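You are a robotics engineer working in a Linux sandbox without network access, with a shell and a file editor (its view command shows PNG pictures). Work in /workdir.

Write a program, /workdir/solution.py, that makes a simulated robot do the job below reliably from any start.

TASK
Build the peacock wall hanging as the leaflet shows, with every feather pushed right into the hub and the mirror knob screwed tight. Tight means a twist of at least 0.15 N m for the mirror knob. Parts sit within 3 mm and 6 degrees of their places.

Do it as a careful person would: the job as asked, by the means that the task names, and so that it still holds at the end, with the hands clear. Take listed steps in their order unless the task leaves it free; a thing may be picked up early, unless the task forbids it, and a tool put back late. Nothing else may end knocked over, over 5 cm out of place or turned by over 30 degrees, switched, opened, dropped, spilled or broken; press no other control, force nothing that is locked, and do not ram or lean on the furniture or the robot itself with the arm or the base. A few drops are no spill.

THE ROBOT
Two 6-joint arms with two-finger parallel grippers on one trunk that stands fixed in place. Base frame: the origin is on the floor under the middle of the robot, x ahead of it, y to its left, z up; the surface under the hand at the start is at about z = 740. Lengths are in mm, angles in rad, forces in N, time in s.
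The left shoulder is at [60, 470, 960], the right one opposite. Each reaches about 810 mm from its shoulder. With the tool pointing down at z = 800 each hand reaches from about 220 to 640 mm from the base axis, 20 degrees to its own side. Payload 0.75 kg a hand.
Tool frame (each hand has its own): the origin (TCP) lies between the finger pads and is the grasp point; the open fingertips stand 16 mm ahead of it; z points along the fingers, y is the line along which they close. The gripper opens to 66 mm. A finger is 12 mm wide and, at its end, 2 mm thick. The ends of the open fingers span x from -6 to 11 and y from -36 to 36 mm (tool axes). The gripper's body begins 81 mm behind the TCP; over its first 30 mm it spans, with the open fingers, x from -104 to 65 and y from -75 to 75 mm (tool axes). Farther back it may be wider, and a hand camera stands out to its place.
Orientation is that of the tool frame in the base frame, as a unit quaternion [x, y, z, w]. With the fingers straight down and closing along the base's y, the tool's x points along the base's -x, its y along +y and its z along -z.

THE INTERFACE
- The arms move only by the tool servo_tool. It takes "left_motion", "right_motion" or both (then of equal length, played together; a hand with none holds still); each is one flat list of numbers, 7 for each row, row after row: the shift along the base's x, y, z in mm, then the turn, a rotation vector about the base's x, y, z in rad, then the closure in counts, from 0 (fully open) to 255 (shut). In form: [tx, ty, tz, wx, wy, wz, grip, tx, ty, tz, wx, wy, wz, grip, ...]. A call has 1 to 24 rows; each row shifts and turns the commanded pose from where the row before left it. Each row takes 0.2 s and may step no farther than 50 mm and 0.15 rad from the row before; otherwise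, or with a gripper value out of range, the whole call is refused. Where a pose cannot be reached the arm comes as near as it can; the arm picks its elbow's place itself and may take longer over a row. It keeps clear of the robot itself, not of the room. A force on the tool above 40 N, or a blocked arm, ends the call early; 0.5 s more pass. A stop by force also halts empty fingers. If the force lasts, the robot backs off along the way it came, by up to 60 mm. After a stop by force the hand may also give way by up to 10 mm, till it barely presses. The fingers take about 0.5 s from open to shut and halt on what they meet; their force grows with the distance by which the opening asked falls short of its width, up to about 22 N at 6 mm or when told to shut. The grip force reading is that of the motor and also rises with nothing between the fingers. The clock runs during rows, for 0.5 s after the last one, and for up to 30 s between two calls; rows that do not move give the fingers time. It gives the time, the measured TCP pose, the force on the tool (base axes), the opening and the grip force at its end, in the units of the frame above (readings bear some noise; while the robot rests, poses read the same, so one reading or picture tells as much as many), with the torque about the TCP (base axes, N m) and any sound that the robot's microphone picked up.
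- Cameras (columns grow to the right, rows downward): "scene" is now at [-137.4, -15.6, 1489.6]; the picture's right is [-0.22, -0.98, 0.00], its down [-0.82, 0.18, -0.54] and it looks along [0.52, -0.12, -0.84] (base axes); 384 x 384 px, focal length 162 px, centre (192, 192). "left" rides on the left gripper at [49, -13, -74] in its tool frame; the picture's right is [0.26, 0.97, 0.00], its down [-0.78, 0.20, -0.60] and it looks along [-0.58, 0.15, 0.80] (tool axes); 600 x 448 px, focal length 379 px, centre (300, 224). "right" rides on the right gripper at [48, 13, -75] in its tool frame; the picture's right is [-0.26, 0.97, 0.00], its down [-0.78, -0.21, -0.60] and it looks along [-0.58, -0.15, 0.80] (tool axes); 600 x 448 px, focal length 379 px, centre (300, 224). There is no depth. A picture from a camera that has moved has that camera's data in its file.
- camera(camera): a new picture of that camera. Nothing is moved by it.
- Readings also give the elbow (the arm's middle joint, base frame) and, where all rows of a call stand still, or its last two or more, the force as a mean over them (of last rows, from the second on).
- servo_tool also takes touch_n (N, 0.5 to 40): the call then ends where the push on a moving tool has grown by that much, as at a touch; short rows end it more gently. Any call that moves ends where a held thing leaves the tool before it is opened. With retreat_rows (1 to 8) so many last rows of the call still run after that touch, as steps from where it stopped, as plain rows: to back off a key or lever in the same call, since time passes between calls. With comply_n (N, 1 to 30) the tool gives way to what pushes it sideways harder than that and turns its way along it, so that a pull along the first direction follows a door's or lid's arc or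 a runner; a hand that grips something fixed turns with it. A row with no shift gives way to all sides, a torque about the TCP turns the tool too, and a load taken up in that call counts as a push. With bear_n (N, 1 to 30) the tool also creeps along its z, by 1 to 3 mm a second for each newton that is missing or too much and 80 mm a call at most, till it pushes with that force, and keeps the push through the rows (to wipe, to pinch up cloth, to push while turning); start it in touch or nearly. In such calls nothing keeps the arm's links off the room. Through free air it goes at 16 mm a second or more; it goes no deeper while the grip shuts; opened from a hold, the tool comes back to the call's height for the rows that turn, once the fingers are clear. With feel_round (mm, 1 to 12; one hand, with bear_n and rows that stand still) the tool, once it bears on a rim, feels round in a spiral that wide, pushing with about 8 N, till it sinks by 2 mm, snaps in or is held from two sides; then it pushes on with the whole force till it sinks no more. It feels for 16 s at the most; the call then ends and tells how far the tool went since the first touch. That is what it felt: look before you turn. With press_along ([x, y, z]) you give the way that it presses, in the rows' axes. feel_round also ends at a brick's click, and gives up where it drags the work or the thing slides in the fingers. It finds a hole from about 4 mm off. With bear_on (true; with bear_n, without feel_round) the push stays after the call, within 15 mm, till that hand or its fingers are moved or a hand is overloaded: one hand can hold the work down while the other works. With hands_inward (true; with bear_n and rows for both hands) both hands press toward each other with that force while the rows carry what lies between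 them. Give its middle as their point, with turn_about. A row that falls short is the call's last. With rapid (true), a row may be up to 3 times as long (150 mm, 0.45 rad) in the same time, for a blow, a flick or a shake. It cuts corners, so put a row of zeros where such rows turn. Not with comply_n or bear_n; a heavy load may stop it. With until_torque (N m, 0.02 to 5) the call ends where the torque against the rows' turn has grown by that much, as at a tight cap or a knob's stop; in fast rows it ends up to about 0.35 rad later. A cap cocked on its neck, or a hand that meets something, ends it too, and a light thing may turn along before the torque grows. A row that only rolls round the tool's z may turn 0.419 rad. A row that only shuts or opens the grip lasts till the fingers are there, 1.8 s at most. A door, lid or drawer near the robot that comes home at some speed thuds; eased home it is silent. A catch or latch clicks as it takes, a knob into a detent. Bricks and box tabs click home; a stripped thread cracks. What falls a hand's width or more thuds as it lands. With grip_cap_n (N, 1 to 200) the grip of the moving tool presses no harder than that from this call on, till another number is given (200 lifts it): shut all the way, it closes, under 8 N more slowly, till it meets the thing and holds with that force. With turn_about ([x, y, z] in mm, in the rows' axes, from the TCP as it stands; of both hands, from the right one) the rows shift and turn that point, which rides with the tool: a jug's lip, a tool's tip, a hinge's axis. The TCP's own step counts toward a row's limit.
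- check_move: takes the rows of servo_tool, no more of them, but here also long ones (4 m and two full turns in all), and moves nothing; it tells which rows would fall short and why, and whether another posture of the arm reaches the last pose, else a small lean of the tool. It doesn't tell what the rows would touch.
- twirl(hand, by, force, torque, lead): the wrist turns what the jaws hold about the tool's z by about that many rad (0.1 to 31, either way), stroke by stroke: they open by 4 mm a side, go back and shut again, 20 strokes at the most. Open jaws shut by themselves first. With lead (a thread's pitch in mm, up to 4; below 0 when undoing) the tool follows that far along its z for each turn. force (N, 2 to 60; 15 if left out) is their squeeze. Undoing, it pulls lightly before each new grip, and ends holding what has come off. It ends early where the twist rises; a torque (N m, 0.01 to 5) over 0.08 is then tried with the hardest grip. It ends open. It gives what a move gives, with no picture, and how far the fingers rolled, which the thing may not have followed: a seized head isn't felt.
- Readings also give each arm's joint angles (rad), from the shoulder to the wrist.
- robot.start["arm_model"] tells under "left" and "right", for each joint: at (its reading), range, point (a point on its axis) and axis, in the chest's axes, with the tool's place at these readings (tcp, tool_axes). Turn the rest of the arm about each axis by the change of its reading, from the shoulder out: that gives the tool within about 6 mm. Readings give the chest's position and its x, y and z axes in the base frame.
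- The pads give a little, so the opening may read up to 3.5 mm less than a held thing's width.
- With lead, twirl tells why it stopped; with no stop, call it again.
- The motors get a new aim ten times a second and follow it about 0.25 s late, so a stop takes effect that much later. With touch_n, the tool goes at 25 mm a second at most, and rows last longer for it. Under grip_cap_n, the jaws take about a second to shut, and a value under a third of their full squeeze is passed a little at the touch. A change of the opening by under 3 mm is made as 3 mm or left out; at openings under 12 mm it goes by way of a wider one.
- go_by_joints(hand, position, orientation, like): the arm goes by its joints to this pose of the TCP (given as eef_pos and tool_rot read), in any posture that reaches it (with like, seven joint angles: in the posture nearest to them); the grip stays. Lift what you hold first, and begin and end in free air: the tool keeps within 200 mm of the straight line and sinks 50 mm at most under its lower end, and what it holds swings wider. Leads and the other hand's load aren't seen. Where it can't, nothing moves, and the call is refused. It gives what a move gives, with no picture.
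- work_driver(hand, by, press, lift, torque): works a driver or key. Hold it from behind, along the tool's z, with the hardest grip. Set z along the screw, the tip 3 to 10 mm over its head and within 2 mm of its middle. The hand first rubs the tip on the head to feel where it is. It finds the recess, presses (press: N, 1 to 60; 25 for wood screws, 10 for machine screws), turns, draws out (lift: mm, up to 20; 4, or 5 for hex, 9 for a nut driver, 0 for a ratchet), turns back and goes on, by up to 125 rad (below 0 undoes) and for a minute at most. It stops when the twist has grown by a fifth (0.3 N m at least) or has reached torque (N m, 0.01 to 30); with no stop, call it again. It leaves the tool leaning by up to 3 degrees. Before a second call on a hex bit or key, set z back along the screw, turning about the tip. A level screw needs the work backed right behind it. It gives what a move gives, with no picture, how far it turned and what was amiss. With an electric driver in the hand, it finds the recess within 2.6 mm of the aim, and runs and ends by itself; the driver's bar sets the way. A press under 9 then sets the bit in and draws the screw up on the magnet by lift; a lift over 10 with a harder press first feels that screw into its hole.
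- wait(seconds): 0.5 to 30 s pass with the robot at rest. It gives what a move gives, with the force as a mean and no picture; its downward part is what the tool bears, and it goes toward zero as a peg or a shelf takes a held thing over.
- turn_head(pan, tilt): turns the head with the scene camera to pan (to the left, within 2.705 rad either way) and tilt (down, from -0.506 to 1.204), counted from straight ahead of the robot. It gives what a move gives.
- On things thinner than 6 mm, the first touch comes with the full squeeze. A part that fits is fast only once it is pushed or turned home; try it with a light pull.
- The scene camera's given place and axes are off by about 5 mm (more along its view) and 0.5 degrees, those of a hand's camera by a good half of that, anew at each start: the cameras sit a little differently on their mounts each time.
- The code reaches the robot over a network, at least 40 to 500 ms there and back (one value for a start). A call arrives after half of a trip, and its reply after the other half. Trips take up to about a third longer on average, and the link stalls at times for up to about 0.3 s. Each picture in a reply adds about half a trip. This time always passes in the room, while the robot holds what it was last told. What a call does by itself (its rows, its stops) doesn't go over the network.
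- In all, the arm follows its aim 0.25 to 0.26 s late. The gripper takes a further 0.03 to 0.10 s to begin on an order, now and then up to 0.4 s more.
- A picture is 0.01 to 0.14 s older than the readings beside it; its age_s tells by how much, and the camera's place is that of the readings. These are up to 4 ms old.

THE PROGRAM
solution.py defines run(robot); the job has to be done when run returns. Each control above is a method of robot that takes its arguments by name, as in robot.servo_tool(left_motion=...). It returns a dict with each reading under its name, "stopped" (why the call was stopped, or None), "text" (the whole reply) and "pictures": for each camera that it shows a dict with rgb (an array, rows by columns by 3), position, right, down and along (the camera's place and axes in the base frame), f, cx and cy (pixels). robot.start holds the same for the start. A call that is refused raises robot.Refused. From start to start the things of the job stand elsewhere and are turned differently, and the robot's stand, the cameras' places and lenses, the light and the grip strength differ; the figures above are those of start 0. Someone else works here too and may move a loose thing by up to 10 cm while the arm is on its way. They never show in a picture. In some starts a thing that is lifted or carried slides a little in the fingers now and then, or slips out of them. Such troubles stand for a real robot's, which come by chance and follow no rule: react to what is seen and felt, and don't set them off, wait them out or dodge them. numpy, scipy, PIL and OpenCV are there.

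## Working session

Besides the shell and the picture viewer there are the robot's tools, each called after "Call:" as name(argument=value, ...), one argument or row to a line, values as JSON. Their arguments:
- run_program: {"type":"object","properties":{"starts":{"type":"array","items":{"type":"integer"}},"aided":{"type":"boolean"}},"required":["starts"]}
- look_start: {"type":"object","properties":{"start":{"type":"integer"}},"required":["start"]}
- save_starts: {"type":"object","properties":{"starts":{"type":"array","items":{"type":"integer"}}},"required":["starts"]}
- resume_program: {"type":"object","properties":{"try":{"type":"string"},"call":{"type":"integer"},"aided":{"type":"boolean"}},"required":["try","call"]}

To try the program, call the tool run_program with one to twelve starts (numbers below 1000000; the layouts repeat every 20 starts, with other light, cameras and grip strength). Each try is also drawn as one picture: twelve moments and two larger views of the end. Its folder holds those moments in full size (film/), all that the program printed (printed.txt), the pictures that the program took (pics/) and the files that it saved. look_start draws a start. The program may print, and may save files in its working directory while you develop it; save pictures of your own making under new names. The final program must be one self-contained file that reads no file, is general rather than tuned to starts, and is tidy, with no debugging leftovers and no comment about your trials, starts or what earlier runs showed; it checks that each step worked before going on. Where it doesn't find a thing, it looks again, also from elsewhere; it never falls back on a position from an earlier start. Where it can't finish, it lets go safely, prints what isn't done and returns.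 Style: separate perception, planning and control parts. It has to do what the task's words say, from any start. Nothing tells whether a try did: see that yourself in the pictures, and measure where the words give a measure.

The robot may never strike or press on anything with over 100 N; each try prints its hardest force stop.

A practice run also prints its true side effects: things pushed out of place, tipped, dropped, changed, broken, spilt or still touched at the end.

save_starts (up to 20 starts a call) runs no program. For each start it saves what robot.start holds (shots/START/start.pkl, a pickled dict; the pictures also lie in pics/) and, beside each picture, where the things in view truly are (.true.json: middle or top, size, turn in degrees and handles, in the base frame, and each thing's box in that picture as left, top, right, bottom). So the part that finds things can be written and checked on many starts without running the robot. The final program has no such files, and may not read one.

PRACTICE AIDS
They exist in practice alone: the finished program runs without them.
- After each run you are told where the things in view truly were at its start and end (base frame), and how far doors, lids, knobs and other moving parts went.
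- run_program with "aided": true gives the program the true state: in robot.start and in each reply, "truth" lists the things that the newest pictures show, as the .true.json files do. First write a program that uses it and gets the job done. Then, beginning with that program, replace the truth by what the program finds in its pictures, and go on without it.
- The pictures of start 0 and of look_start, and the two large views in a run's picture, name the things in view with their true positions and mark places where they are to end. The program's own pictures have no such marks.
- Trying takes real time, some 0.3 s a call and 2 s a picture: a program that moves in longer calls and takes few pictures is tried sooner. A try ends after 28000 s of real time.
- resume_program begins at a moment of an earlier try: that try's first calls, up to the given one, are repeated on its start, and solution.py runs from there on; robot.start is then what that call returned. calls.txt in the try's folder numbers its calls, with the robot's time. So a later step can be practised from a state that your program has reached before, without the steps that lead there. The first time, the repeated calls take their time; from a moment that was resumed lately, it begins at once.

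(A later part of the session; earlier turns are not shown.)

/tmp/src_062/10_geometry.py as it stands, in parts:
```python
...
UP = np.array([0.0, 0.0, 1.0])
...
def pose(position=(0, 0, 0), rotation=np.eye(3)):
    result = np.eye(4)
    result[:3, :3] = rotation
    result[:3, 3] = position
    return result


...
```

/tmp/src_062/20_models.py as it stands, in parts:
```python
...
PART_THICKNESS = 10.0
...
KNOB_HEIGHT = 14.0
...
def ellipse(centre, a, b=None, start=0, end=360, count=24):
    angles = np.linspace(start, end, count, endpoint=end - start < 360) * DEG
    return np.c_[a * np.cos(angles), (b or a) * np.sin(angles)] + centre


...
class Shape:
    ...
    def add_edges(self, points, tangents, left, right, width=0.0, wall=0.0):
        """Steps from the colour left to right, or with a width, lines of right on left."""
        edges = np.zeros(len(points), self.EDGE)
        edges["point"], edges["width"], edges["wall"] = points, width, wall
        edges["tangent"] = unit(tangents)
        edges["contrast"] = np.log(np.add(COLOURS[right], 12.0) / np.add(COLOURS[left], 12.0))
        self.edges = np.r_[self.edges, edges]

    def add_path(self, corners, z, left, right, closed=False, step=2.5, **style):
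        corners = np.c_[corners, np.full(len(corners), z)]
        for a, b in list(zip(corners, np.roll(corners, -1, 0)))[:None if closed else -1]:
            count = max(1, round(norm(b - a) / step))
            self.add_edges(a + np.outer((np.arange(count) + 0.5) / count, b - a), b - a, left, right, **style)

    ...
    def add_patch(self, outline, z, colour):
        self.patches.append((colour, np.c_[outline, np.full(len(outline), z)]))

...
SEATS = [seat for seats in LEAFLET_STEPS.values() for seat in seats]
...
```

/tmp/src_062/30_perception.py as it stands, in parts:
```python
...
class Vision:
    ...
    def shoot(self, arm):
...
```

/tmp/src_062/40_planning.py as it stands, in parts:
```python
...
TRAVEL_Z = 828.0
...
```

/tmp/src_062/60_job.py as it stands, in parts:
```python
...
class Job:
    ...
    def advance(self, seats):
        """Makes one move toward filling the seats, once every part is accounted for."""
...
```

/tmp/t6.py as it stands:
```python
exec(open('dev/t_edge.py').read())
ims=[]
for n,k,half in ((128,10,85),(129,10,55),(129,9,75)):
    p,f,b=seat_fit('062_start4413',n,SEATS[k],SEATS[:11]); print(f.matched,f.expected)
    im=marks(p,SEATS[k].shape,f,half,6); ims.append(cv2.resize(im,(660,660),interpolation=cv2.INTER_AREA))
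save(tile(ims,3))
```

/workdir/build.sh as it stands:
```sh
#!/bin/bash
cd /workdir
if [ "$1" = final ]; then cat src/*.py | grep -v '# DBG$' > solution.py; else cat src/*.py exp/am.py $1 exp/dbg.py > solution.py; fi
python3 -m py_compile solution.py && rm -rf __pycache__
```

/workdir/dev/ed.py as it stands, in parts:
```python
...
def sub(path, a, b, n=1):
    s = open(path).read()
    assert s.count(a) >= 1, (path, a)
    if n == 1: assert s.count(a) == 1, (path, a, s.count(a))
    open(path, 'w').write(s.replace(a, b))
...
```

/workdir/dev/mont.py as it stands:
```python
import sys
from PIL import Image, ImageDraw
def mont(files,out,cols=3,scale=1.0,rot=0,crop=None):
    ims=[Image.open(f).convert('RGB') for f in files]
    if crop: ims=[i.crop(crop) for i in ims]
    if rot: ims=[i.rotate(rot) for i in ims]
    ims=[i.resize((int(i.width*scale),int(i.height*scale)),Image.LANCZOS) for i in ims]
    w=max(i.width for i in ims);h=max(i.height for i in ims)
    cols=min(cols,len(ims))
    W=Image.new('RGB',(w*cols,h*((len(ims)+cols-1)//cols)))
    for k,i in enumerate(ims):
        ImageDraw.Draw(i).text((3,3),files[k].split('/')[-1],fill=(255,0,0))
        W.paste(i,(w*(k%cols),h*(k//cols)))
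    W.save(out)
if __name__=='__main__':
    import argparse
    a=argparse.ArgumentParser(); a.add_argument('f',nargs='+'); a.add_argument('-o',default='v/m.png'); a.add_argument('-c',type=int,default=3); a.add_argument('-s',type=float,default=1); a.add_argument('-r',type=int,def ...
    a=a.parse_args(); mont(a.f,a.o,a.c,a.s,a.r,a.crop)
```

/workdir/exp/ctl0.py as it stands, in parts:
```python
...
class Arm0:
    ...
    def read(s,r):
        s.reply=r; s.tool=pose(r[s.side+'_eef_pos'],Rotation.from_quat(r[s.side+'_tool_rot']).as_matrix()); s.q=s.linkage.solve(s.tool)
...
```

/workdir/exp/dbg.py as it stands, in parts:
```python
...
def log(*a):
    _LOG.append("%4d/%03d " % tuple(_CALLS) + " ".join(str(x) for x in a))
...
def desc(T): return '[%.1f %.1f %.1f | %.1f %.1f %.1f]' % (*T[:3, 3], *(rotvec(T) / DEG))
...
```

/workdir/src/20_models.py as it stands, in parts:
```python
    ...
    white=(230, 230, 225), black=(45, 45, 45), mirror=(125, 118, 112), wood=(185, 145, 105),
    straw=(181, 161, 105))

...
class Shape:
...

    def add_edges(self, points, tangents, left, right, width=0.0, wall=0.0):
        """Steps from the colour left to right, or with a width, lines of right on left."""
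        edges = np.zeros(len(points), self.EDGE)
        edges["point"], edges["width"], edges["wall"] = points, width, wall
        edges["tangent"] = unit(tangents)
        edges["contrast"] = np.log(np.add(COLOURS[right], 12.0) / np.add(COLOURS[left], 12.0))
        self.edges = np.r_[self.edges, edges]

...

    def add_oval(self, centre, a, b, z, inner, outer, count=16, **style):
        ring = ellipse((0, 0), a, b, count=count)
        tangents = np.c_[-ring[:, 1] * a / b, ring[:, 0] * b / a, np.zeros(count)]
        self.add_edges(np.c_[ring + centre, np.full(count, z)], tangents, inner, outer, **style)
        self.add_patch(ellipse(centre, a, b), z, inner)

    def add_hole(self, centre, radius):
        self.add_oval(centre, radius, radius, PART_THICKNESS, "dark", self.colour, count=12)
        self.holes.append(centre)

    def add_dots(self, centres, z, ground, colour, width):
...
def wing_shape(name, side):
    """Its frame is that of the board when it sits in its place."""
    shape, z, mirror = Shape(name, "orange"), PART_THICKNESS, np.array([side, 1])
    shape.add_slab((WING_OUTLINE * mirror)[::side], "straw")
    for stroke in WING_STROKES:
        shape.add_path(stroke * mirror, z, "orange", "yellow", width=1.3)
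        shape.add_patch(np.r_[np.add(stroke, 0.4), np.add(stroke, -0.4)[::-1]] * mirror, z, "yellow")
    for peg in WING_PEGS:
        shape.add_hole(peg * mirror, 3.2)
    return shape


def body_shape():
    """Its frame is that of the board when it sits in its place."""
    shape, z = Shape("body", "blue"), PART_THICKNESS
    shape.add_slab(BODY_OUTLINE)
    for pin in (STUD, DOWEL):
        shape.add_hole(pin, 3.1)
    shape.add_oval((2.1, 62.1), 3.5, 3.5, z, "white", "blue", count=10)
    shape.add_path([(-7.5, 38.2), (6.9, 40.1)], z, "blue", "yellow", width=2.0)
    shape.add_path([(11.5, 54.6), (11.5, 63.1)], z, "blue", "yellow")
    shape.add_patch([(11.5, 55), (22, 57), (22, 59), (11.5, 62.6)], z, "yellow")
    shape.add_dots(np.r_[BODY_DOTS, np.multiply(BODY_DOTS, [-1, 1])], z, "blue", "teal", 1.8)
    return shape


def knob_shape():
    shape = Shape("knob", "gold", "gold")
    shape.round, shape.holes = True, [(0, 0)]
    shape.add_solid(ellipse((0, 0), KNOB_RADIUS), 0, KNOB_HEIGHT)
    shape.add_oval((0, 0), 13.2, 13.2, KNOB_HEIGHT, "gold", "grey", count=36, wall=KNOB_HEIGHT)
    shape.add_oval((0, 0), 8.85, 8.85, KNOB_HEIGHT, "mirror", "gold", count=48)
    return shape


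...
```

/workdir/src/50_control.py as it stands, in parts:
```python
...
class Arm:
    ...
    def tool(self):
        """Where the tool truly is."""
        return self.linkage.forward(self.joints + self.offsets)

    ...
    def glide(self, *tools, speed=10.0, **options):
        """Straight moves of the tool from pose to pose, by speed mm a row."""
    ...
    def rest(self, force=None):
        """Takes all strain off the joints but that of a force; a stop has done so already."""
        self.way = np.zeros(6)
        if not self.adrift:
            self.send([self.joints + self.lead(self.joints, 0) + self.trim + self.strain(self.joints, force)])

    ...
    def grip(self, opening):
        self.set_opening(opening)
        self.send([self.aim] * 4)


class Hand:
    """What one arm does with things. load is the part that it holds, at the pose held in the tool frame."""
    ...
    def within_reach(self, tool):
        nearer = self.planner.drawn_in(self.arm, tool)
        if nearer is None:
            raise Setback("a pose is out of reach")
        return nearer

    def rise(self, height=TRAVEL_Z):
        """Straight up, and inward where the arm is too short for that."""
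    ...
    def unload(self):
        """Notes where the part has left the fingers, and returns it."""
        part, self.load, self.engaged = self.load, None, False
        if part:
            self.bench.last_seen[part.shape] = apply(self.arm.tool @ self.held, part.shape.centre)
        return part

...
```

```bash
cd /workdir && python3 - <<'E'
exec(open('dev/ed.py').read())
sub(M,"    straw=(181, 161, 105))","    straw=(207, 147, 76), amber=(237, 151, 52), umber=(112, 51, 19))")
sub(M,"def add_edges(self, points, tangents, left, right, width=0.0, wall=0.0):","def add_edges(self, points, tangents, left, right, width=0.0, wall=0.0, strength=1.0):")
sub(M,"""edges["contrast"] = np.log(""","""edges["contrast"] = strength * np.log(""")
sub(M,"""    def add_oval(self, centre, a, b, z, inner, outer, count=16, **style):
        ring = ellipse((0, 0), a, b, count=count)
        tangents = np.c_[-ring[:, 1] * a / b, ring[:, 0] * b / a, np.zeros(count)]
        self.add_edges(np.c_[ring + centre, np.full(count, z)], tangents, inner, outer, **style)
        self.add_patch(ellipse(centre, a, b), z, inner)

    def add_hole(self, centre, radius):
        self.add_oval(centre, radius, radius, PART_THICKNESS, "dark", self.colour, count=12)
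        self.holes.append(centre)
""","""    def add_ring(self, centre, a, b, z, inner, outer, count, **style):
        ring = ellipse((0, 0), a, b, count=count)
        tangents = np.c_[-ring[:, 1] * a / b, ring[:, 0] * b / a, np.zeros(count)]
        self.add_edges(np.c_[ring + centre, np.full(count, z)], tangents, inner, outer, **style)

    def add_oval(self, centre, a, b, z, inner, outer, count, **style):
        self.add_ring(centre, a, b, z, inner, outer, count, **style)
        self.add_patch(ellipse(centre, a, b), z, inner)

    def add_hole(self, centre, radius, lining):
        self.add_ring(centre, radius, radius, PART_THICKNESS, lining, self.colour, count=12)
        self.add_patch(ellipse(centre, radius), PART_THICKNESS, "dark")
        self.holes.append(centre)
""")
sub(M,'shape.add_path(stroke * mirror, z, "orange", "yellow", width=1.3)','shape.add_path(stroke * mirror, z, "orange", "amber", width=1.3)')
sub(M,'shape.add_hole(peg * mirror, 3.2)','shape.add_hole(peg * mirror, 3.2, "umber")')
sub(M,'shape.add_hole(pin, 3.1)','shape.add_hole(pin, 3.1, "dark")')
sub(M,'count=36, wall=KNOB_HEIGHT)','count=36, wall=KNOB_HEIGHT, strength=0.7)')
sub(M,'"mirror", "gold", count=48)','"mirror", "gold", count=48, strength=0.7)')
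E
grep -n "add_oval" src/*.py | grep -v count; ./build.sh; python3 /tmp/t6.py; awk -F/ '$1>=453 && $1<=490' runs/062_start4413/log.txt | grep -v "   fit \|route" | cut -c1-200; ls runs/062_start4413/film | head -3; sed -n '/def free_places/,/def pinches/p' src/40_planning.py
```

```text
97 110
92 111
98 115
 453/141   EXAMINED left wing area 1797 tilt 180 [413.4 202.8 755.2 | 129.3 124.9 -0.1] 0.0 745.0
 460/144   EXAMINED left wing area 1844 tilt 179 [412.7 203.1 755.6 | -127.4 -126.6 -0.5] 0.0 745.0
 460/144   righting 72 600 [np.float64(6.1), np.float64(6.2), np.float64(6.6)]
 460/144 MOVE left left wing [412.7 203.1 755.6 | -127.4 -126.6 -0.5] w40 lean(-23 -31) cost 6.1 [433.0 197.0 745.0 | 0.0 0.0 0.0] TUMBLED
 465/144   down [1.7 -1.1 1.0 | -0.3 -0.4 -0.1] 58
 466/144   grip 38.7 40
 467/144     carry [778, 778, 778, 778, 781, 787, 794, 799, 802, 802, 801, 794, 788, 786, 787, 790, 797, 804, 809, 812, 813, 812, 816, 814, 815]
 471/144   release [404.9 158.7 812.4 | 57.5 -43.4 -0.1] [0.7 -0.1 -0.0 | 0.2 -0.2 -0.1]
 482/147   EXAMINED left wing area 1573 tilt 179 [413.6 243.6 756.7 | -135.1 -118.7 -2.0] 2.0 745.0
 489/150   EXAMINED left wing area 1878 tilt 180 [413.2 244.7 755.6 | -134.1 -119.7 -0.3] 0.0 745.0
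 489/150   righting 78 600 [np.float64(6.1), np.float64(6.3), np.float64(6.6)]
 489/150 MOVE left left wing [413.2 244.7 755.6 | -134.1 -119.7 -0.3] w40 lean(-23 -31) cost 6.1 [433.0 227.0 745.0 | 0.0 0.0 0.0] TUMBLED
00_0s.png
01_81s.png
02_178s.png
    def free_places(self, part, near, margin=10.0):
        """Places on the table, in a tray or on the board with room for a part, the nearest ones first."""
        bench, shape, solids = self.bench, part.shape, self.bench.solids([part])
        spots = np.array(list(product(np.arange(bench.front + 30, 620, 30), np.arange(-540, 541, 30), [0])))
        for spot in sorted(spots, key=lambda spot: norm((spot - near)[:2])):
            level = bench.ground(spot)
            higher = [(prism, frame) for prism, frame in solids if frame[2, 3] + prism.top > level + 3]
            if clearance(spot[None] + UP * level, higher) > 20:
                for yaw in np.arange(0, 360, 360 if shape.round else 30) * DEG:
                    place = flat(*spot[:2], level, yaw) @ pose(-shape.middle * (1, 1, 0))
                    rim = apply(place, shape.rim)
                    if (rim[:, 0].min() > bench.front + margin and clearance(rim, higher) > 12
                            and all(abs(bench.ground(point) - level) < 1 for point in rim[::3])):
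                        yield place

    def room_to_let_go(self, arm, part, grasp, place):
        tool, points = place @ grasp.release, hand_points(round(grasp.width) + 12)
        return (self.effort(arm, tool) < np.inf and self.effort(arm, raised(tool, 40), 0.03) < np.inf
                and clearance(apply(tool, points), self.obstacles(place, [part])) > 6)

    def relay_move(self, part, seats):
        """The best way to put a part down where either arm can take it for one of the seats."""
        board, moves = self.bench.board.place, []
        finals = [(grasp.cost + self.mounting_cost(arm, grasp, seat, board), arm, grasp)
                  for arm, grasp, seat in product(self.arms, GRASPS[part.shape.name], seats)
                  if grasp.final and seat.shape is part.shape and self.fits_at_seat(grasp, seat)]
        finals = sorted((final for final in finals if final[0] < np.inf), key=lambda final: final[0])[:12]
        picks = sorted(self.picks(part, GRASPS[part.shape.name]), key=lambda pick: pick.cost)[:120]
        if not finals or not picks:
            return None
        takers = {picks[0].arm, finals[0][1]}
        near = part.middle if len(takers) == 1 else np.array([self.bench.front, 0, 0])
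        for place in self.free_places(part, near):
            then = next((cost + self.effort(arm, place @ grasp.frame) for cost, arm, grasp in finals
                         if self.room_to_let_go(arm, part, grasp, place)), None)
            first = then is not None and next(
                (pick for pick in picks if self.room_to_let_go(pick.arm, part, pick.grasp, place)), None)
            if first:
                cost = RELAY_COST + first.cost + then + self.effort(first.arm, place @ first.grasp.frame)
                moves.append(Move(cost, first.arm, part, first.grasp, first.opening, place=place))
                if len(moves) > 40 or cost < RELAY_COST + picks[0].cost + finals[0][0] + 0.3:
                    break
        return cheapest(moves)

    def pinches(self, part):
```

```bash
cd /workdir && cat resume.sh; sed -n 66,120p exp/dbg.py; ls runs/062_start4413 | grep state | tr '\n' ' '
```

```text
#!/bin/bash
# resume.sh RUN CALL [exp file]
cd /workdir
echo "STATE = '$(cat runs/$1/state_$2.bin)'" > /tmp/state.py
./build.sh "/tmp/state.py $3"
def _adv(self, seats):
    _dump(self); _advance(self, seats)
Job.advance = _adv
_run = run
def run(robot):
    robot.start.setdefault('arm_model', AM)
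    t0, c0 = _time.time(), _time.process_time()
    try:
        if "STATE" in globals():
            job = _JOB[0] = _load(STATE, _Spy(robot))
            try: globals().get("resumed", Job.build)(job)
            except Setback as e: print("Giving up:", e)
            if "resumed" not in globals(): job.withdraw(); job.report()
        else:
            _run(_Spy(robot))
    except KeyboardInterrupt: log("PRINT too many calls")
    except Exception:
        import traceback; log("PRINT CRASH", "\n".join(l for l in traceback.format_exc().split("\n") if "^^" not in l)[-330:])
    open("log.txt", "w").write("\n".join(_LOG) + "\n")
    pickle.dump((_TRUTH, _SHOTS), open("truth.pkl", "wb")); pickle.dump(_FOUND, open("found.pkl", "wb"))
    from collections import Counter
    _print("\n".join(l.replace("PRINT ", "").replace("Setback: ", "")[:75] if "CRASH" not in l else l for l in _LOG if "PRINT" in l)[-700:])
    _print(dict(Counter(l.split("RETRY ")[1] for l in _LOG if "RETRY" in l)), "moves", sum("MOVE" in l for l in _LOG), _CALLS, "real %.0f cpu %.0f" % (_time.time() - t0, _time.process_time() - c0))
state_1015.bin state_1038.bin state_1060.bin state_1087.bin state_1124.bin state_114.bin state_1170.bin state_1201.bin state_1223.bin state_1252.bin state_1296.bin state_1346.bin state_1377.bin state_1397.bin state_1417.bin state_1439.bin state_1463.bin state_1479.bin state_148.bin state_1492.bin state_1508.bin state_1542.bin state_1563.bin state_1592.bin state_1621.bin state_1669.bin state_1698.bin state_1721.bin state_173.bin state_1743.bin state_1771.bin state_1800.bin state_191.bin state_218.bin state_237.bin state_263.bin state_282.bin state_30.bin state_310.bin state_329.bin state_359.bin state_383.bin state_426.bin state_44.bin state_446.bin state_475.bin state_504.bin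 state_533.bin state_562.bin state_590.bin state_618.bin state_647.bin state_68.bin state_696.bin state_718.bin state_747.bin state_776.bin state_804.bin state_832.bin state_859.bin state_888.bin state_91.bin state_917.bin state_968.bin state_995.bin 
```

```bash
cd /workdir && cat > /tmp/x.py <<'E'

def _lg(self, by=10):
    arm = self.arm
    def snap(tag):
        self.vision.shoot(arm); log("PRINT snap", tag, arm.opening)
    snap("before")
    log("  held", desc(self.held), "tool", desc(arm.tool))
    arm.rest()
    arm.grip(arm.opening + by)
    snap("opened")
    part = self.unload()
    if part and part.tumbled:
        arm.glide(self.within_reach(arm.tool @ pose(-25 * UP)), speed=4)
    snap("back")
    self.rise(max(TRAVEL_Z, arm.tool[2, 3] + 40))
    snap("risen")
_lift = Hand.lift
def _li(self):
    _lift(self); self.vision.shoot(self.arm); log("PRINT snap lifted")
def resumed(job):
    job.moves = 0
    Hand.let_go = _lg; Hand.lift = _li
    for _ in range(2):
        job.advance([SEATS[10]])
E
./resume.sh 062_start4413 475 /tmp/x.py
```

```text
(no output)
```

Call:
resume_program(
  try="062_start4413",
  call=475,
  aided=true,
)

```text
start 4413: the program ran to its end; ended at 995 s after 68 calls; force stops 0; side effects: none; picture: runs/063_start4413/film.png
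truly, at the start (base frame, mm): peacock board middle [379.0, -107.0, 766.0], turned -166.0 degrees; long feather middle [259.0, 271.0, 750.0], turned -98.0 degrees; long feather middle [317.0, 264.0, 750.0], turned -98.0 degrees; short feather middle [292.0, -383.0, 750.0], turned 2.0 degrees; long feather middle [374.0, 256.0, 750.0], turned -98.0 degrees; short feather middle [294.0, -439.0, 750.0], turned 2.0 degrees; long feather middle [432.0, 248.0, 750.0], turned -98.0 degrees; long feather middle [489.0, 241.0, 750.0], turned -98.0 degrees; peacock wing middle [407.0, -320.0, 750.0], turned 2.0 degrees; peacock wing middle [480.0, -405.0, 750.0], turned -74.0 degrees; peacock body middle [472.0, -472.0, 750.0], turned -88.0 degrees; mirror knob middle [369.0, -475.0, 752.0], turned -88.0 degrees; peacock piece tray middle [393.0, -408.0, 746.0], turned -88.0 degrees; long feather tray middle [374.0, 256.0, 746.0], turned -98.0 degrees; peacock leaflet middle [739.0, -51.0, 873.0], turned -88.0 degrees
truly, at the end (base frame, mm): peacock board middle [385.0, -75.0, 766.0], turned -168.0 degrees; long feather middle [443.0, -83.0, 755.0], turned -39.0 degrees; long feather middle [337.0, -106.0, 755.0], turned -117.0 degrees; short feather middle [411.0, -86.0, 755.0], turned -59.0 degrees; long feather middle [297.0, -62.0, 755.0], turned -158.0 degrees; short feather middle [367.0, -94.0, 755.0], turned -99.0 degrees; long feather middle [462.0, -27.0, 755.0], turned 3.0 degrees; short feather middle [437.0, -50.0, 755.0], turned -18.0 degrees; long feather middle [393.0, -114.0, 755.0], turned -78.0 degrees; peacock wing middle [400.0, 269.0, 750.0], turned 93.0 degrees; peacock wing middle [343.0, -20.0, 770.0], turned -168.0 degrees; peacock body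 middle [472.0, -472.0, 750.0], turned -88.0 degrees; mirror knob middle [369.0, -475.0, 752.0], turned -88.0 degrees; long feather tray middle [374.0, 256.0, 746.0], turned -98.0 degrees; peacock piece tray middle [393.0, -408.0, 746.0], turned -88.0 degrees; peacock leaflet middle [739.0, -51.0, 873.0], turned -88.0 degrees
 497/007 snap lifted
 502/008 snap before 38.9
 505/009 snap opened 65.9
 507/010 snap back 65.9
 509/011 snap risen 65.9
 531/018 snap lifted
 536/019 snap before 38.9
 539/020 snap opened 65.9
 541/021 snap back 65.9
 543/022 snap risen 65.9
{} moves 2 [543, 22] real 139 cpu 14
```

```bash
cd /workdir; grep -E "held|release|EXAM|MOVE" runs/063_start4413/log.txt; ls runs/063_start4413/pics | grep png | head -30 | tr '\n' ' '; cat dev/pic.py | head -20; python3 dev/pic.py 063_start4413 8,9,10,11,12,13 3 0.7
```

```text
 482/003   EXAMINED left wing area 1592 tilt 179 [412.6 244.2 755.9 | 134.3 119.6 0.9] 1.0 745.0
 489/006   EXAMINED left wing area 1866 tilt 180 [413.0 244.2 755.9 | 134.6 119.1 -0.1] 0.0 746.0
 489/006 MOVE left left wing [413.0 244.2 755.9 | 134.6 119.1 -0.1] w40 lean(-23 -31) cost 6.1 [433.0 227.0 745.0 | 0.0 0.0 0.0] TUMBLED
 501/007   release [405.2 188.2 813.0 | 57.4 -43.9 0.1] [1.4 -0.4 0.3 | -0.1 -0.5 -0.3]
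 502/008   held [-13.7 11.7 -7.0 | -43.9 -21.9 120.8] tool [395.2 194.2 797.5 | 116.2 57.2 -77.7]
 516/014   EXAMINED left wing area 1465 tilt 180 [409.9 283.2 755.8 | -124.6 -129.6 -0.5] 0.0 745.0
 523/017   EXAMINED left wing area 1864 tilt 180 [409.6 283.7 755.4 | -123.7 -130.7 0.2] 0.0 745.0
 523/017 MOVE left left wing [409.6 283.7 755.4 | -123.7 -130.7 0.2] w40 lean(-23 -31) cost 6.2 [433.0 257.0 745.0 | 0.0 0.0 0.0] TUMBLED
 535/018   release [405.7 218.0 812.5 | 57.6 -43.8 -0.1] [1.9 -0.4 -0.1 | 0.1 -0.2 -0.3]
 536/019   held [-13.7 11.7 -7.0 | -43.8 -21.8 120.9] tool [395.7 224.0 797.1 | 116.2 57.5 -77.9]
529_left.png 531_left.png 534_left.png 536_left.png 538_left.png 541_left.png 550_left.png 555_left.png 558_left.png 560_left.png 562_left.png 564_left.png 566_left.png 569_left.png 572_left.png 574_left.png 577_left.png 585_left.png 590_left.png 593_left.png 595_left.png 597_left.png import sys,glob,re
sys.path.insert(0,'dev')
from mont import mont
def files(run):
    f=[x for x in glob.glob(f'runs/{run}/pics/*.png') if not x.split('/')[-1].startswith('000_')]
    return sorted(f,key=lambda x:int(re.match(r'\d+',x.split('/')[-1])[0]))
if __name__=='__main__':
    f=files(sys.argv[1]); n=[int(a) for a in sys.argv[2].split(',')]
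    mont([f[i-1] for i in n],'v/m.png',int(sys.argv[3]) if len(sys.argv)>3 else 3,float(sys.argv[4]) if len(sys.argv)>4 else .75)
```

View /workdir/v/m.png

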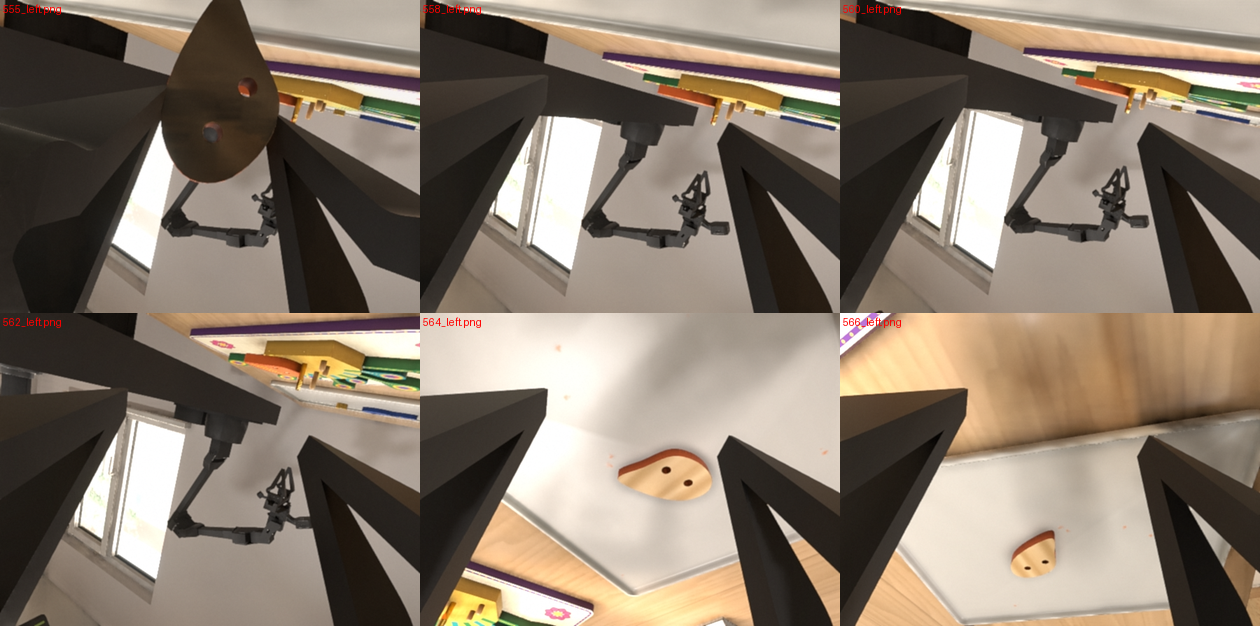

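```bash
cd /workdir && wc -l src/*.py && cat build.sh && cat src/60_job.py
```

```text
   190 src/10_geometry.py
   420 src/20_models.py
   747 src/30_perception.py
   601 src/40_planning.py
   516 src/50_control.py
   347 src/60_job.py
  2821 total
#!/bin/bash
cd /workdir
if [ "$1" = final ]; then cat src/*.py | grep -v '# DBG$' > solution.py; else cat src/*.py exp/am.py $1 exp/dbg.py > solution.py; fi
python3 -m py_compile solution.py && rm -rf __pycache__
# ======================================================================================
# The job
# ======================================================================================

class Job:
    ATTEMPTS = 6
    MOST_MOVES = 80
    TOLERANCE = 2.0
    SIDES = (0.0, 1.3, -1.3)

    def __init__(self, robot):
        self.robot = robot
        arms = [Arm(robot, side) for side in ("left", "right")]
        arms[0].other, arms[1].other = arms[::-1]
        self.vision = Vision(robot, arms)
        self.bench = Bench(self.vision)
        self.planner = Planner(self.bench, arms)
        self.hands = {arm: Hand(arm, self.bench, self.planner) for arm in arms}
        self.active, self.tight = None, False
        self.drags, self.moves, self.searches = 8, 0, 0
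        self.refits, self.fumbles, self.unfound = Counter(), Counter(), Counter()

    def use(self, arm):
        """The hand of an arm, with the other one out of its way."""
        self.hands[arm.other].park()
        self.active = self.hands[arm]
        return self.active

    def look_at(self, point, height, turn=0.0, arms=None, slantwise=False):
        """A picture of a point on the table, or None if no hand can get one."""
        for arm in arms or self.planner.nearest_arms(point):
            tool = self.planner.viewpoint(arm, point, height, turn, slantwise)
            if tool is not None:
                return self.use(arm).look_from(tool)
        return None

    def overview(self):
        """A picture of the whole table, with the hands out of the way."""
        for hand in self.hands.values():
            hand.park()
        return Picture(self.robot.camera(camera="scene")["pictures"]["scene"])

    def survey(self):
        for arm, hand in self.hands.items():
            hand.rise()
            self.vision.shoot(arm)
            hand.park()
        for pan, tilt in ((0, 0.91), (0, 0.75), (0.25, 1.0), (-0.25, 1.0)):
            self.robot.turn_head(pan=pan, tilt=tilt)
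            if self.bench.survey(self.overview()):
                return
        raise Setback("the board, the trays and the leaflet do not all show")

    def find_board(self, arm=None, turn=0.0):
        """A picture of the board, whose place is then known."""
        board = self.bench.board
        for height, more in ((150, 0), (230, 0), (230, 1), (300, -1)):
            picture = self.look_at(board.place[:3, 3], height, turn + more, arm and [arm])
            if picture and self.vision.follow(picture, board, roam=140):
                return picture
        raise Setback("the board does not show")

    def calibrate(self, arm):
        """Views of the board from three sides tell how far the joints' readings are off."""
        for turn in self.SIDES:
            self.find_board(arm, turn)
            log("cal", arm.side, arm.offsets * 1e3, desc(self.bench.board.place))  # DBG

    def open_seats(self, seats=SEATS):
        return [seat for seat in seats if seat not in self.bench.filled]

    def missing(self):
        """How many parts of each shape the open seats need beyond those that are known."""
        return Counter(seat.shape for seat in self.open_seats()) - Counter(part.shape for part in self.bench.loose)

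    def scan(self, point, height=210, turn=0.0):
        picture = self.look_at(point, height, turn)
        if picture:
            self.bench.observe(picture, point, 190)
        return picture

    def examine(self, shape, point):
        """Looks at a point slantwise from three sides, for a part that may lie any way up."""
        bench, part = self.bench, None
        for _ in range(3):
            pictures = (self.look_at(point, 95, turn + 0.3 * np.sin(self.searches), slantwise=True)
                        for turn in (0.0, 2.0, -2.0))
            views = [bench.clues(picture, shape) for picture in pictures if picture]
            part = bench.make_out(views, shape, point) if views else None
            if part is None or norm((part.middle - point)[:2]) < 30:
                break
            point = part.middle
        if part:
            bench.loose.append(part if self.fumbles[shape] > 1 else bench.settled(part))

    def search(self):
        """Looks for the missing parts where they were last, and from there outward over the table."""
        bench = self.bench
        self.searches += 1
        if any(self.fumbles[shape] > 1 for shape in self.missing()):
            bench.resurvey(self.overview())
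        tracked = [shape for shape in self.missing() if shape in bench.last_seen and self.fumbles[shape] % 4 < 3]
        for shape in tracked:
            self.examine(shape, bench.last_seen[shape])
        for height, turn in ((210, 0.0), (170, 1.2 * (-1) ** self.searches)):
            points = [np.array(point) for point in product((300, 490, 680), range(-600, 601, 200), [TABLE_Z])]
            while points and self.missing():
                shape = next(iter(self.missing()))
                hint = np.mean([part.middle for part in bench.parts(shape)] or [bench.board.middle], 0)
                points.sort(key=lambda point: norm((point - bench.last_seen.get(shape, hint))[:2]))
                point = points.pop(0)
                picture = self.scan(point, height, turn)
                if picture and shape in self.missing() and (turn or shape in tracked):
                    spots, area = bench.traces([bench.clues(picture, shape)], point, 130, (10,))
                    log("    traces", shape.name, round(area), spots[:1].round())  # DBG
                    if area > 90:
                        self.examine(shape, np.median(spots, 0))
        self.unfound = self.missing()

    def review(self, seat, picture):
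        """Tells whether a picture shows a seat's part; if that is not home, it counts as loose again."""
        bench = self.bench
        place = bench.check(picture, seat)
        if place is None:
            return False
        log("  review", SEATS.index(seat), seat.shape.name, desc(inverse(seat.place) @ place), "error %.1f" % seat.error(place))  # DBG
        allowed = min(self.TOLERANCE + 0.4 * self.refits[seat], 3.0)
        cocked = place[2, 2] < np.cos(9 * DEG)
        bench.mark(seat, seat.has_taken(place) and not cocked if seat is KNOB_SEAT else seat.error(place) < allowed)
        if seat not in bench.filled:
            log("RETRY refit", seat.shape.name)  # DBG
            self.refits[seat] += 1
            place = bench.board.place @ place
            part = Tumbled(seat.shape, place) if cocked else bench.thing(seat.shape.name, place, (2, 2, 1, 0.05))
            bench.loose.append(part)
        return True

    def inspect(self, seats, picture=None):
        """Looks at seats, from other sides if need be; one whose part does not show counts as open."""
        board, unseen, views = self.bench.board, list(seats), Counter()
        while unseen:
            board.stirred()
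            if picture and self.vision.follow(picture, board, roam=100):
                unseen = [seat for seat in unseen if not self.review(seat, picture)]
            if unseen and views[unseen[0]] == len(self.SIDES):
                self.bench.mark(unseen.pop(0), False)
            if unseen:
                spot = apply(board.place @ unseen[0].place, unseen[0].shape.middle)
                picture = self.look_at((spot + board.place[:3, 3]) / 2, 140, self.SIDES[views[unseen[0]]])
                views[unseen[0]] += 1

    def confirm(self, seat):
        self.active.arm.grip(66)
        self.inspect([seat], self.vision.shoot(self.active.arm))

    def plan(self, seats):
        """The board is drawn into reach while it is bare, for feathers shake loose on the way."""
        bench, planner = self.bench, self.planner
        for part in bench.loose:
            if part.tumbled and (move := planner.righting_move(part)):
                return move
        bench.loose = [bench.settled(part) if part.tumbled else part for part in bench.loose]
        parts = [part for part in bench.loose if not part.tumbled and any(part.shape is seat.shape for seat in seats)]
        if not parts:
            return None
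        move = planner.board_move(SEATS) if self.drags and not bench.filled else None
        self.drags = self.drags - 1 if move else 0
        if move is None and planner.overhang() > 22:
            move = planner.board_move(seats)
        return move or planner.next_move(parts, seats) or planner.board_move(seats, parts)

    def approach(self, move):
        """Looks at a thing from above; returns the move as it is best in the light of that, or None."""
        hand = self.use(move.arm)
        hand.arm.set_opening(66)
        hand.hover(move.tool)
        if move.thing.tumbled:
            return move
        picture, before = self.vision.shoot(hand.arm), move.tool
        if move.thing is self.bench.board:
            move.thing.stirred()
            seen = self.vision.follow(picture, move.thing, roam=140)
            return move if seen and norm((move.tool - before)[:3, 3]) < 10 else None
        self.bench.observe(picture, move.thing.middle, 130)
        if move.thing not in self.bench.loose or norm(step_between(before, move.tool) * (1, 1, 1, 99, 99, 99)) > 15:
            return None
        if move.nudges:
            return move
        picks = [pick for pick in self.planner.picks(move.thing, [move.grasp]) if pick.arm is move.arm]
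        if not picks or picks[0].cost > move.cost + 1:
            return None
        move.opening = picks[0].opening
        return move

    def carry_out(self, move):
        hand = self.active
        if move.nudges:
            return hand.nudge(move)
        hand.take(move)
        if move.thing is self.bench.board:
            hand.drag(move.place)
            hand.arm.grip(66)
            if not self.vision.follow(self.vision.shoot(hand.arm), move.thing, roam=60):
                self.find_board()
            log("  dragged", desc(move.thing.place))  # DBG
        elif move.seat is None:
            hand.put_down(move.place)
        else:
            hand.mount(move.seat)
            self.confirm(move.seat)

    def advance(self, seats):
        """Makes one move toward filling the seats, once every part is accounted for."""
        self.moves += 1
        if self.moves > self.MOST_MOVES:
            raise Setback("too many moves have come to nothing")
        if self.missing() - self.unfound:
            self.search()
        self.unfound &= self.missing()
        move = self.plan(seats)
        if move is None:
            self.look_again(seats)
            seats = self.open_seats(seats)
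            move = self.plan(seats)
        if seats:
            self.attempt(move)

    def look_again(self, seats):
        """With no move in sight, doubts where the board and the parts for the seats are."""
        self.planner.misses.clear()
        self.find_board()
        for part in self.bench.loose:
            if part.tumbled or self.bench.seat_of(part) or any(part.shape is seat.shape for seat in seats):
                self.distrust(part)
        self.search()

    def distrust(self, part):
        """The part will be looked for anew, first at a seat that it is close to."""
        self.fumbles[part.shape] += 1
        self.bench.forget(part)
        self.inspect(self.bench.seats_near(part))

    def attempt(self, move):
        if move is None:
            raise Setback("nothing in reach would help")
        log("MOVE", move.arm.side, move.thing.shape.name, desc(move.thing.place), gd(move.grasp), "cost %.1f" % move.cost, "seat %d" % SEATS.index(move.seat) if move.seat else desc(move.place), "TUMBLED" * move.thing.tumbled)  # DBG
        try:
            if self.approach(move):
                self.carry_out(move)
                self.fumbles[move.thing.shape] = 0
            else:
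                self.planner.failures[move.thing, move.arm, move.grasp] += 0.3
                self.fumbles[move.thing.shape] += move.thing not in self.bench.loose
                log("RETRY approach")  # DBG
        except Setback as setback:
            print("Setback:", setback)
            self.planner.failures[move.thing, move.arm, move.grasp] += 1.5
            self.take_stock(move)

    def take_stock(self, move):
        """After a move has failed, empties the hand and finds out what has become of the thing."""
        at_seat, left_lying = self.active.engaged, move.thing in self.bench.loose
        self.active.recover()
        if at_seat:
            self.confirm(move.seat)
        elif left_lying:
            self.planner.misses.append(apply(move.tool, FINGERTIP))
            self.distrust(move.thing)

    def fill(self, step):
        """Carries out one step of the leaflet, and puts right what shifts meanwhile."""
        seats = [seat for seat in SEATS if seat in step or seat.slides and SEATS.index(seat) < SEATS.index(step[0])]
        while True:
            if not self.open_seats(seats):
                self.inspect(seats)
            if not self.open_seats(seats):
                return
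            self.advance(next(filter(None, map(self.open_seats, LEAFLET_STEPS.values()))))

    def tighten(self):
        """One hand holds the board down while the other one screws the knob tight."""
        self.fill([KNOB_SEAT])
        while (plan := self.planner.knob_plan(self.bench.board.place)) is None:
            self.attempt(self.planner.board_move([KNOB_SEAT]))
        turner, holder = self.hands[plan[0]], self.use(plan[0].other)
        holder.bear_on(plan[1], Hand.HOLDING_FORCE)
        self.active = turner
        self.tight = turner.screw()
        turner.rise(turner.arm.tool[2, 3] + 50)
        holder.park()
        if not self.tight:
            raise Setback("the knob does not get tight")

    def persist(self, action, *arguments):
        """Carries out an action, and begins it again after a setback."""
        for _ in range(self.ATTEMPTS):
            try:
                return action(*arguments)
            except Exception as setback:
                if not isinstance(setback, Setback): log("PRINT CRASH", _trace())  # DBG
                print("Setback:", setback)
                self.empty_hands()
        raise Setback("the same step has failed again and again")

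    def empty_hands(self):
        for hand in sorted(self.hands.values(), key=lambda hand: hand is not self.active):
            hand.recover()

    def prepare(self):
        self.persist(self.survey)
        surveyed = self.bench.board.middle
        for arm in self.hands:
            self.persist(self.calibrate, arm)
        self.bench.realign((surveyed - self.bench.board.middle) * (1, 1, 0))
        for tray, x in product(self.bench.trays[::-1], (-75, 75)):
            self.persist(self.scan, apply(tray.place, (x, 0, 0)))
        self.persist(self.search)

    def build(self):
        for step in LEAFLET_STEPS.values():
            self.persist(self.fill, step)
        self.persist(self.tighten)
        self.persist(self.fill, [KNOB_SEAT])

    def withdraw(self):
        self.empty_hands()
        for hand in self.hands.values():
            try:
                hand.park()
            except Exception as setback:
                print("Setback:", setback)

    def report(self):
        undone = [title for title, seats in LEAFLET_STEPS.items() if self.open_seats(seats)]
        undone += ["tightening the knob"] * (not self.tight)
        print(f"Not done: {', '.join(undone)}." if undone else "The peacock is built, and its knob is tight.")


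def run(robot):
    job = Job(robot)
    try:
        job.prepare()
        job.build()
    except Setback as setback:
        print("Giving up:", setback)
    job.withdraw()
    job.report()
```

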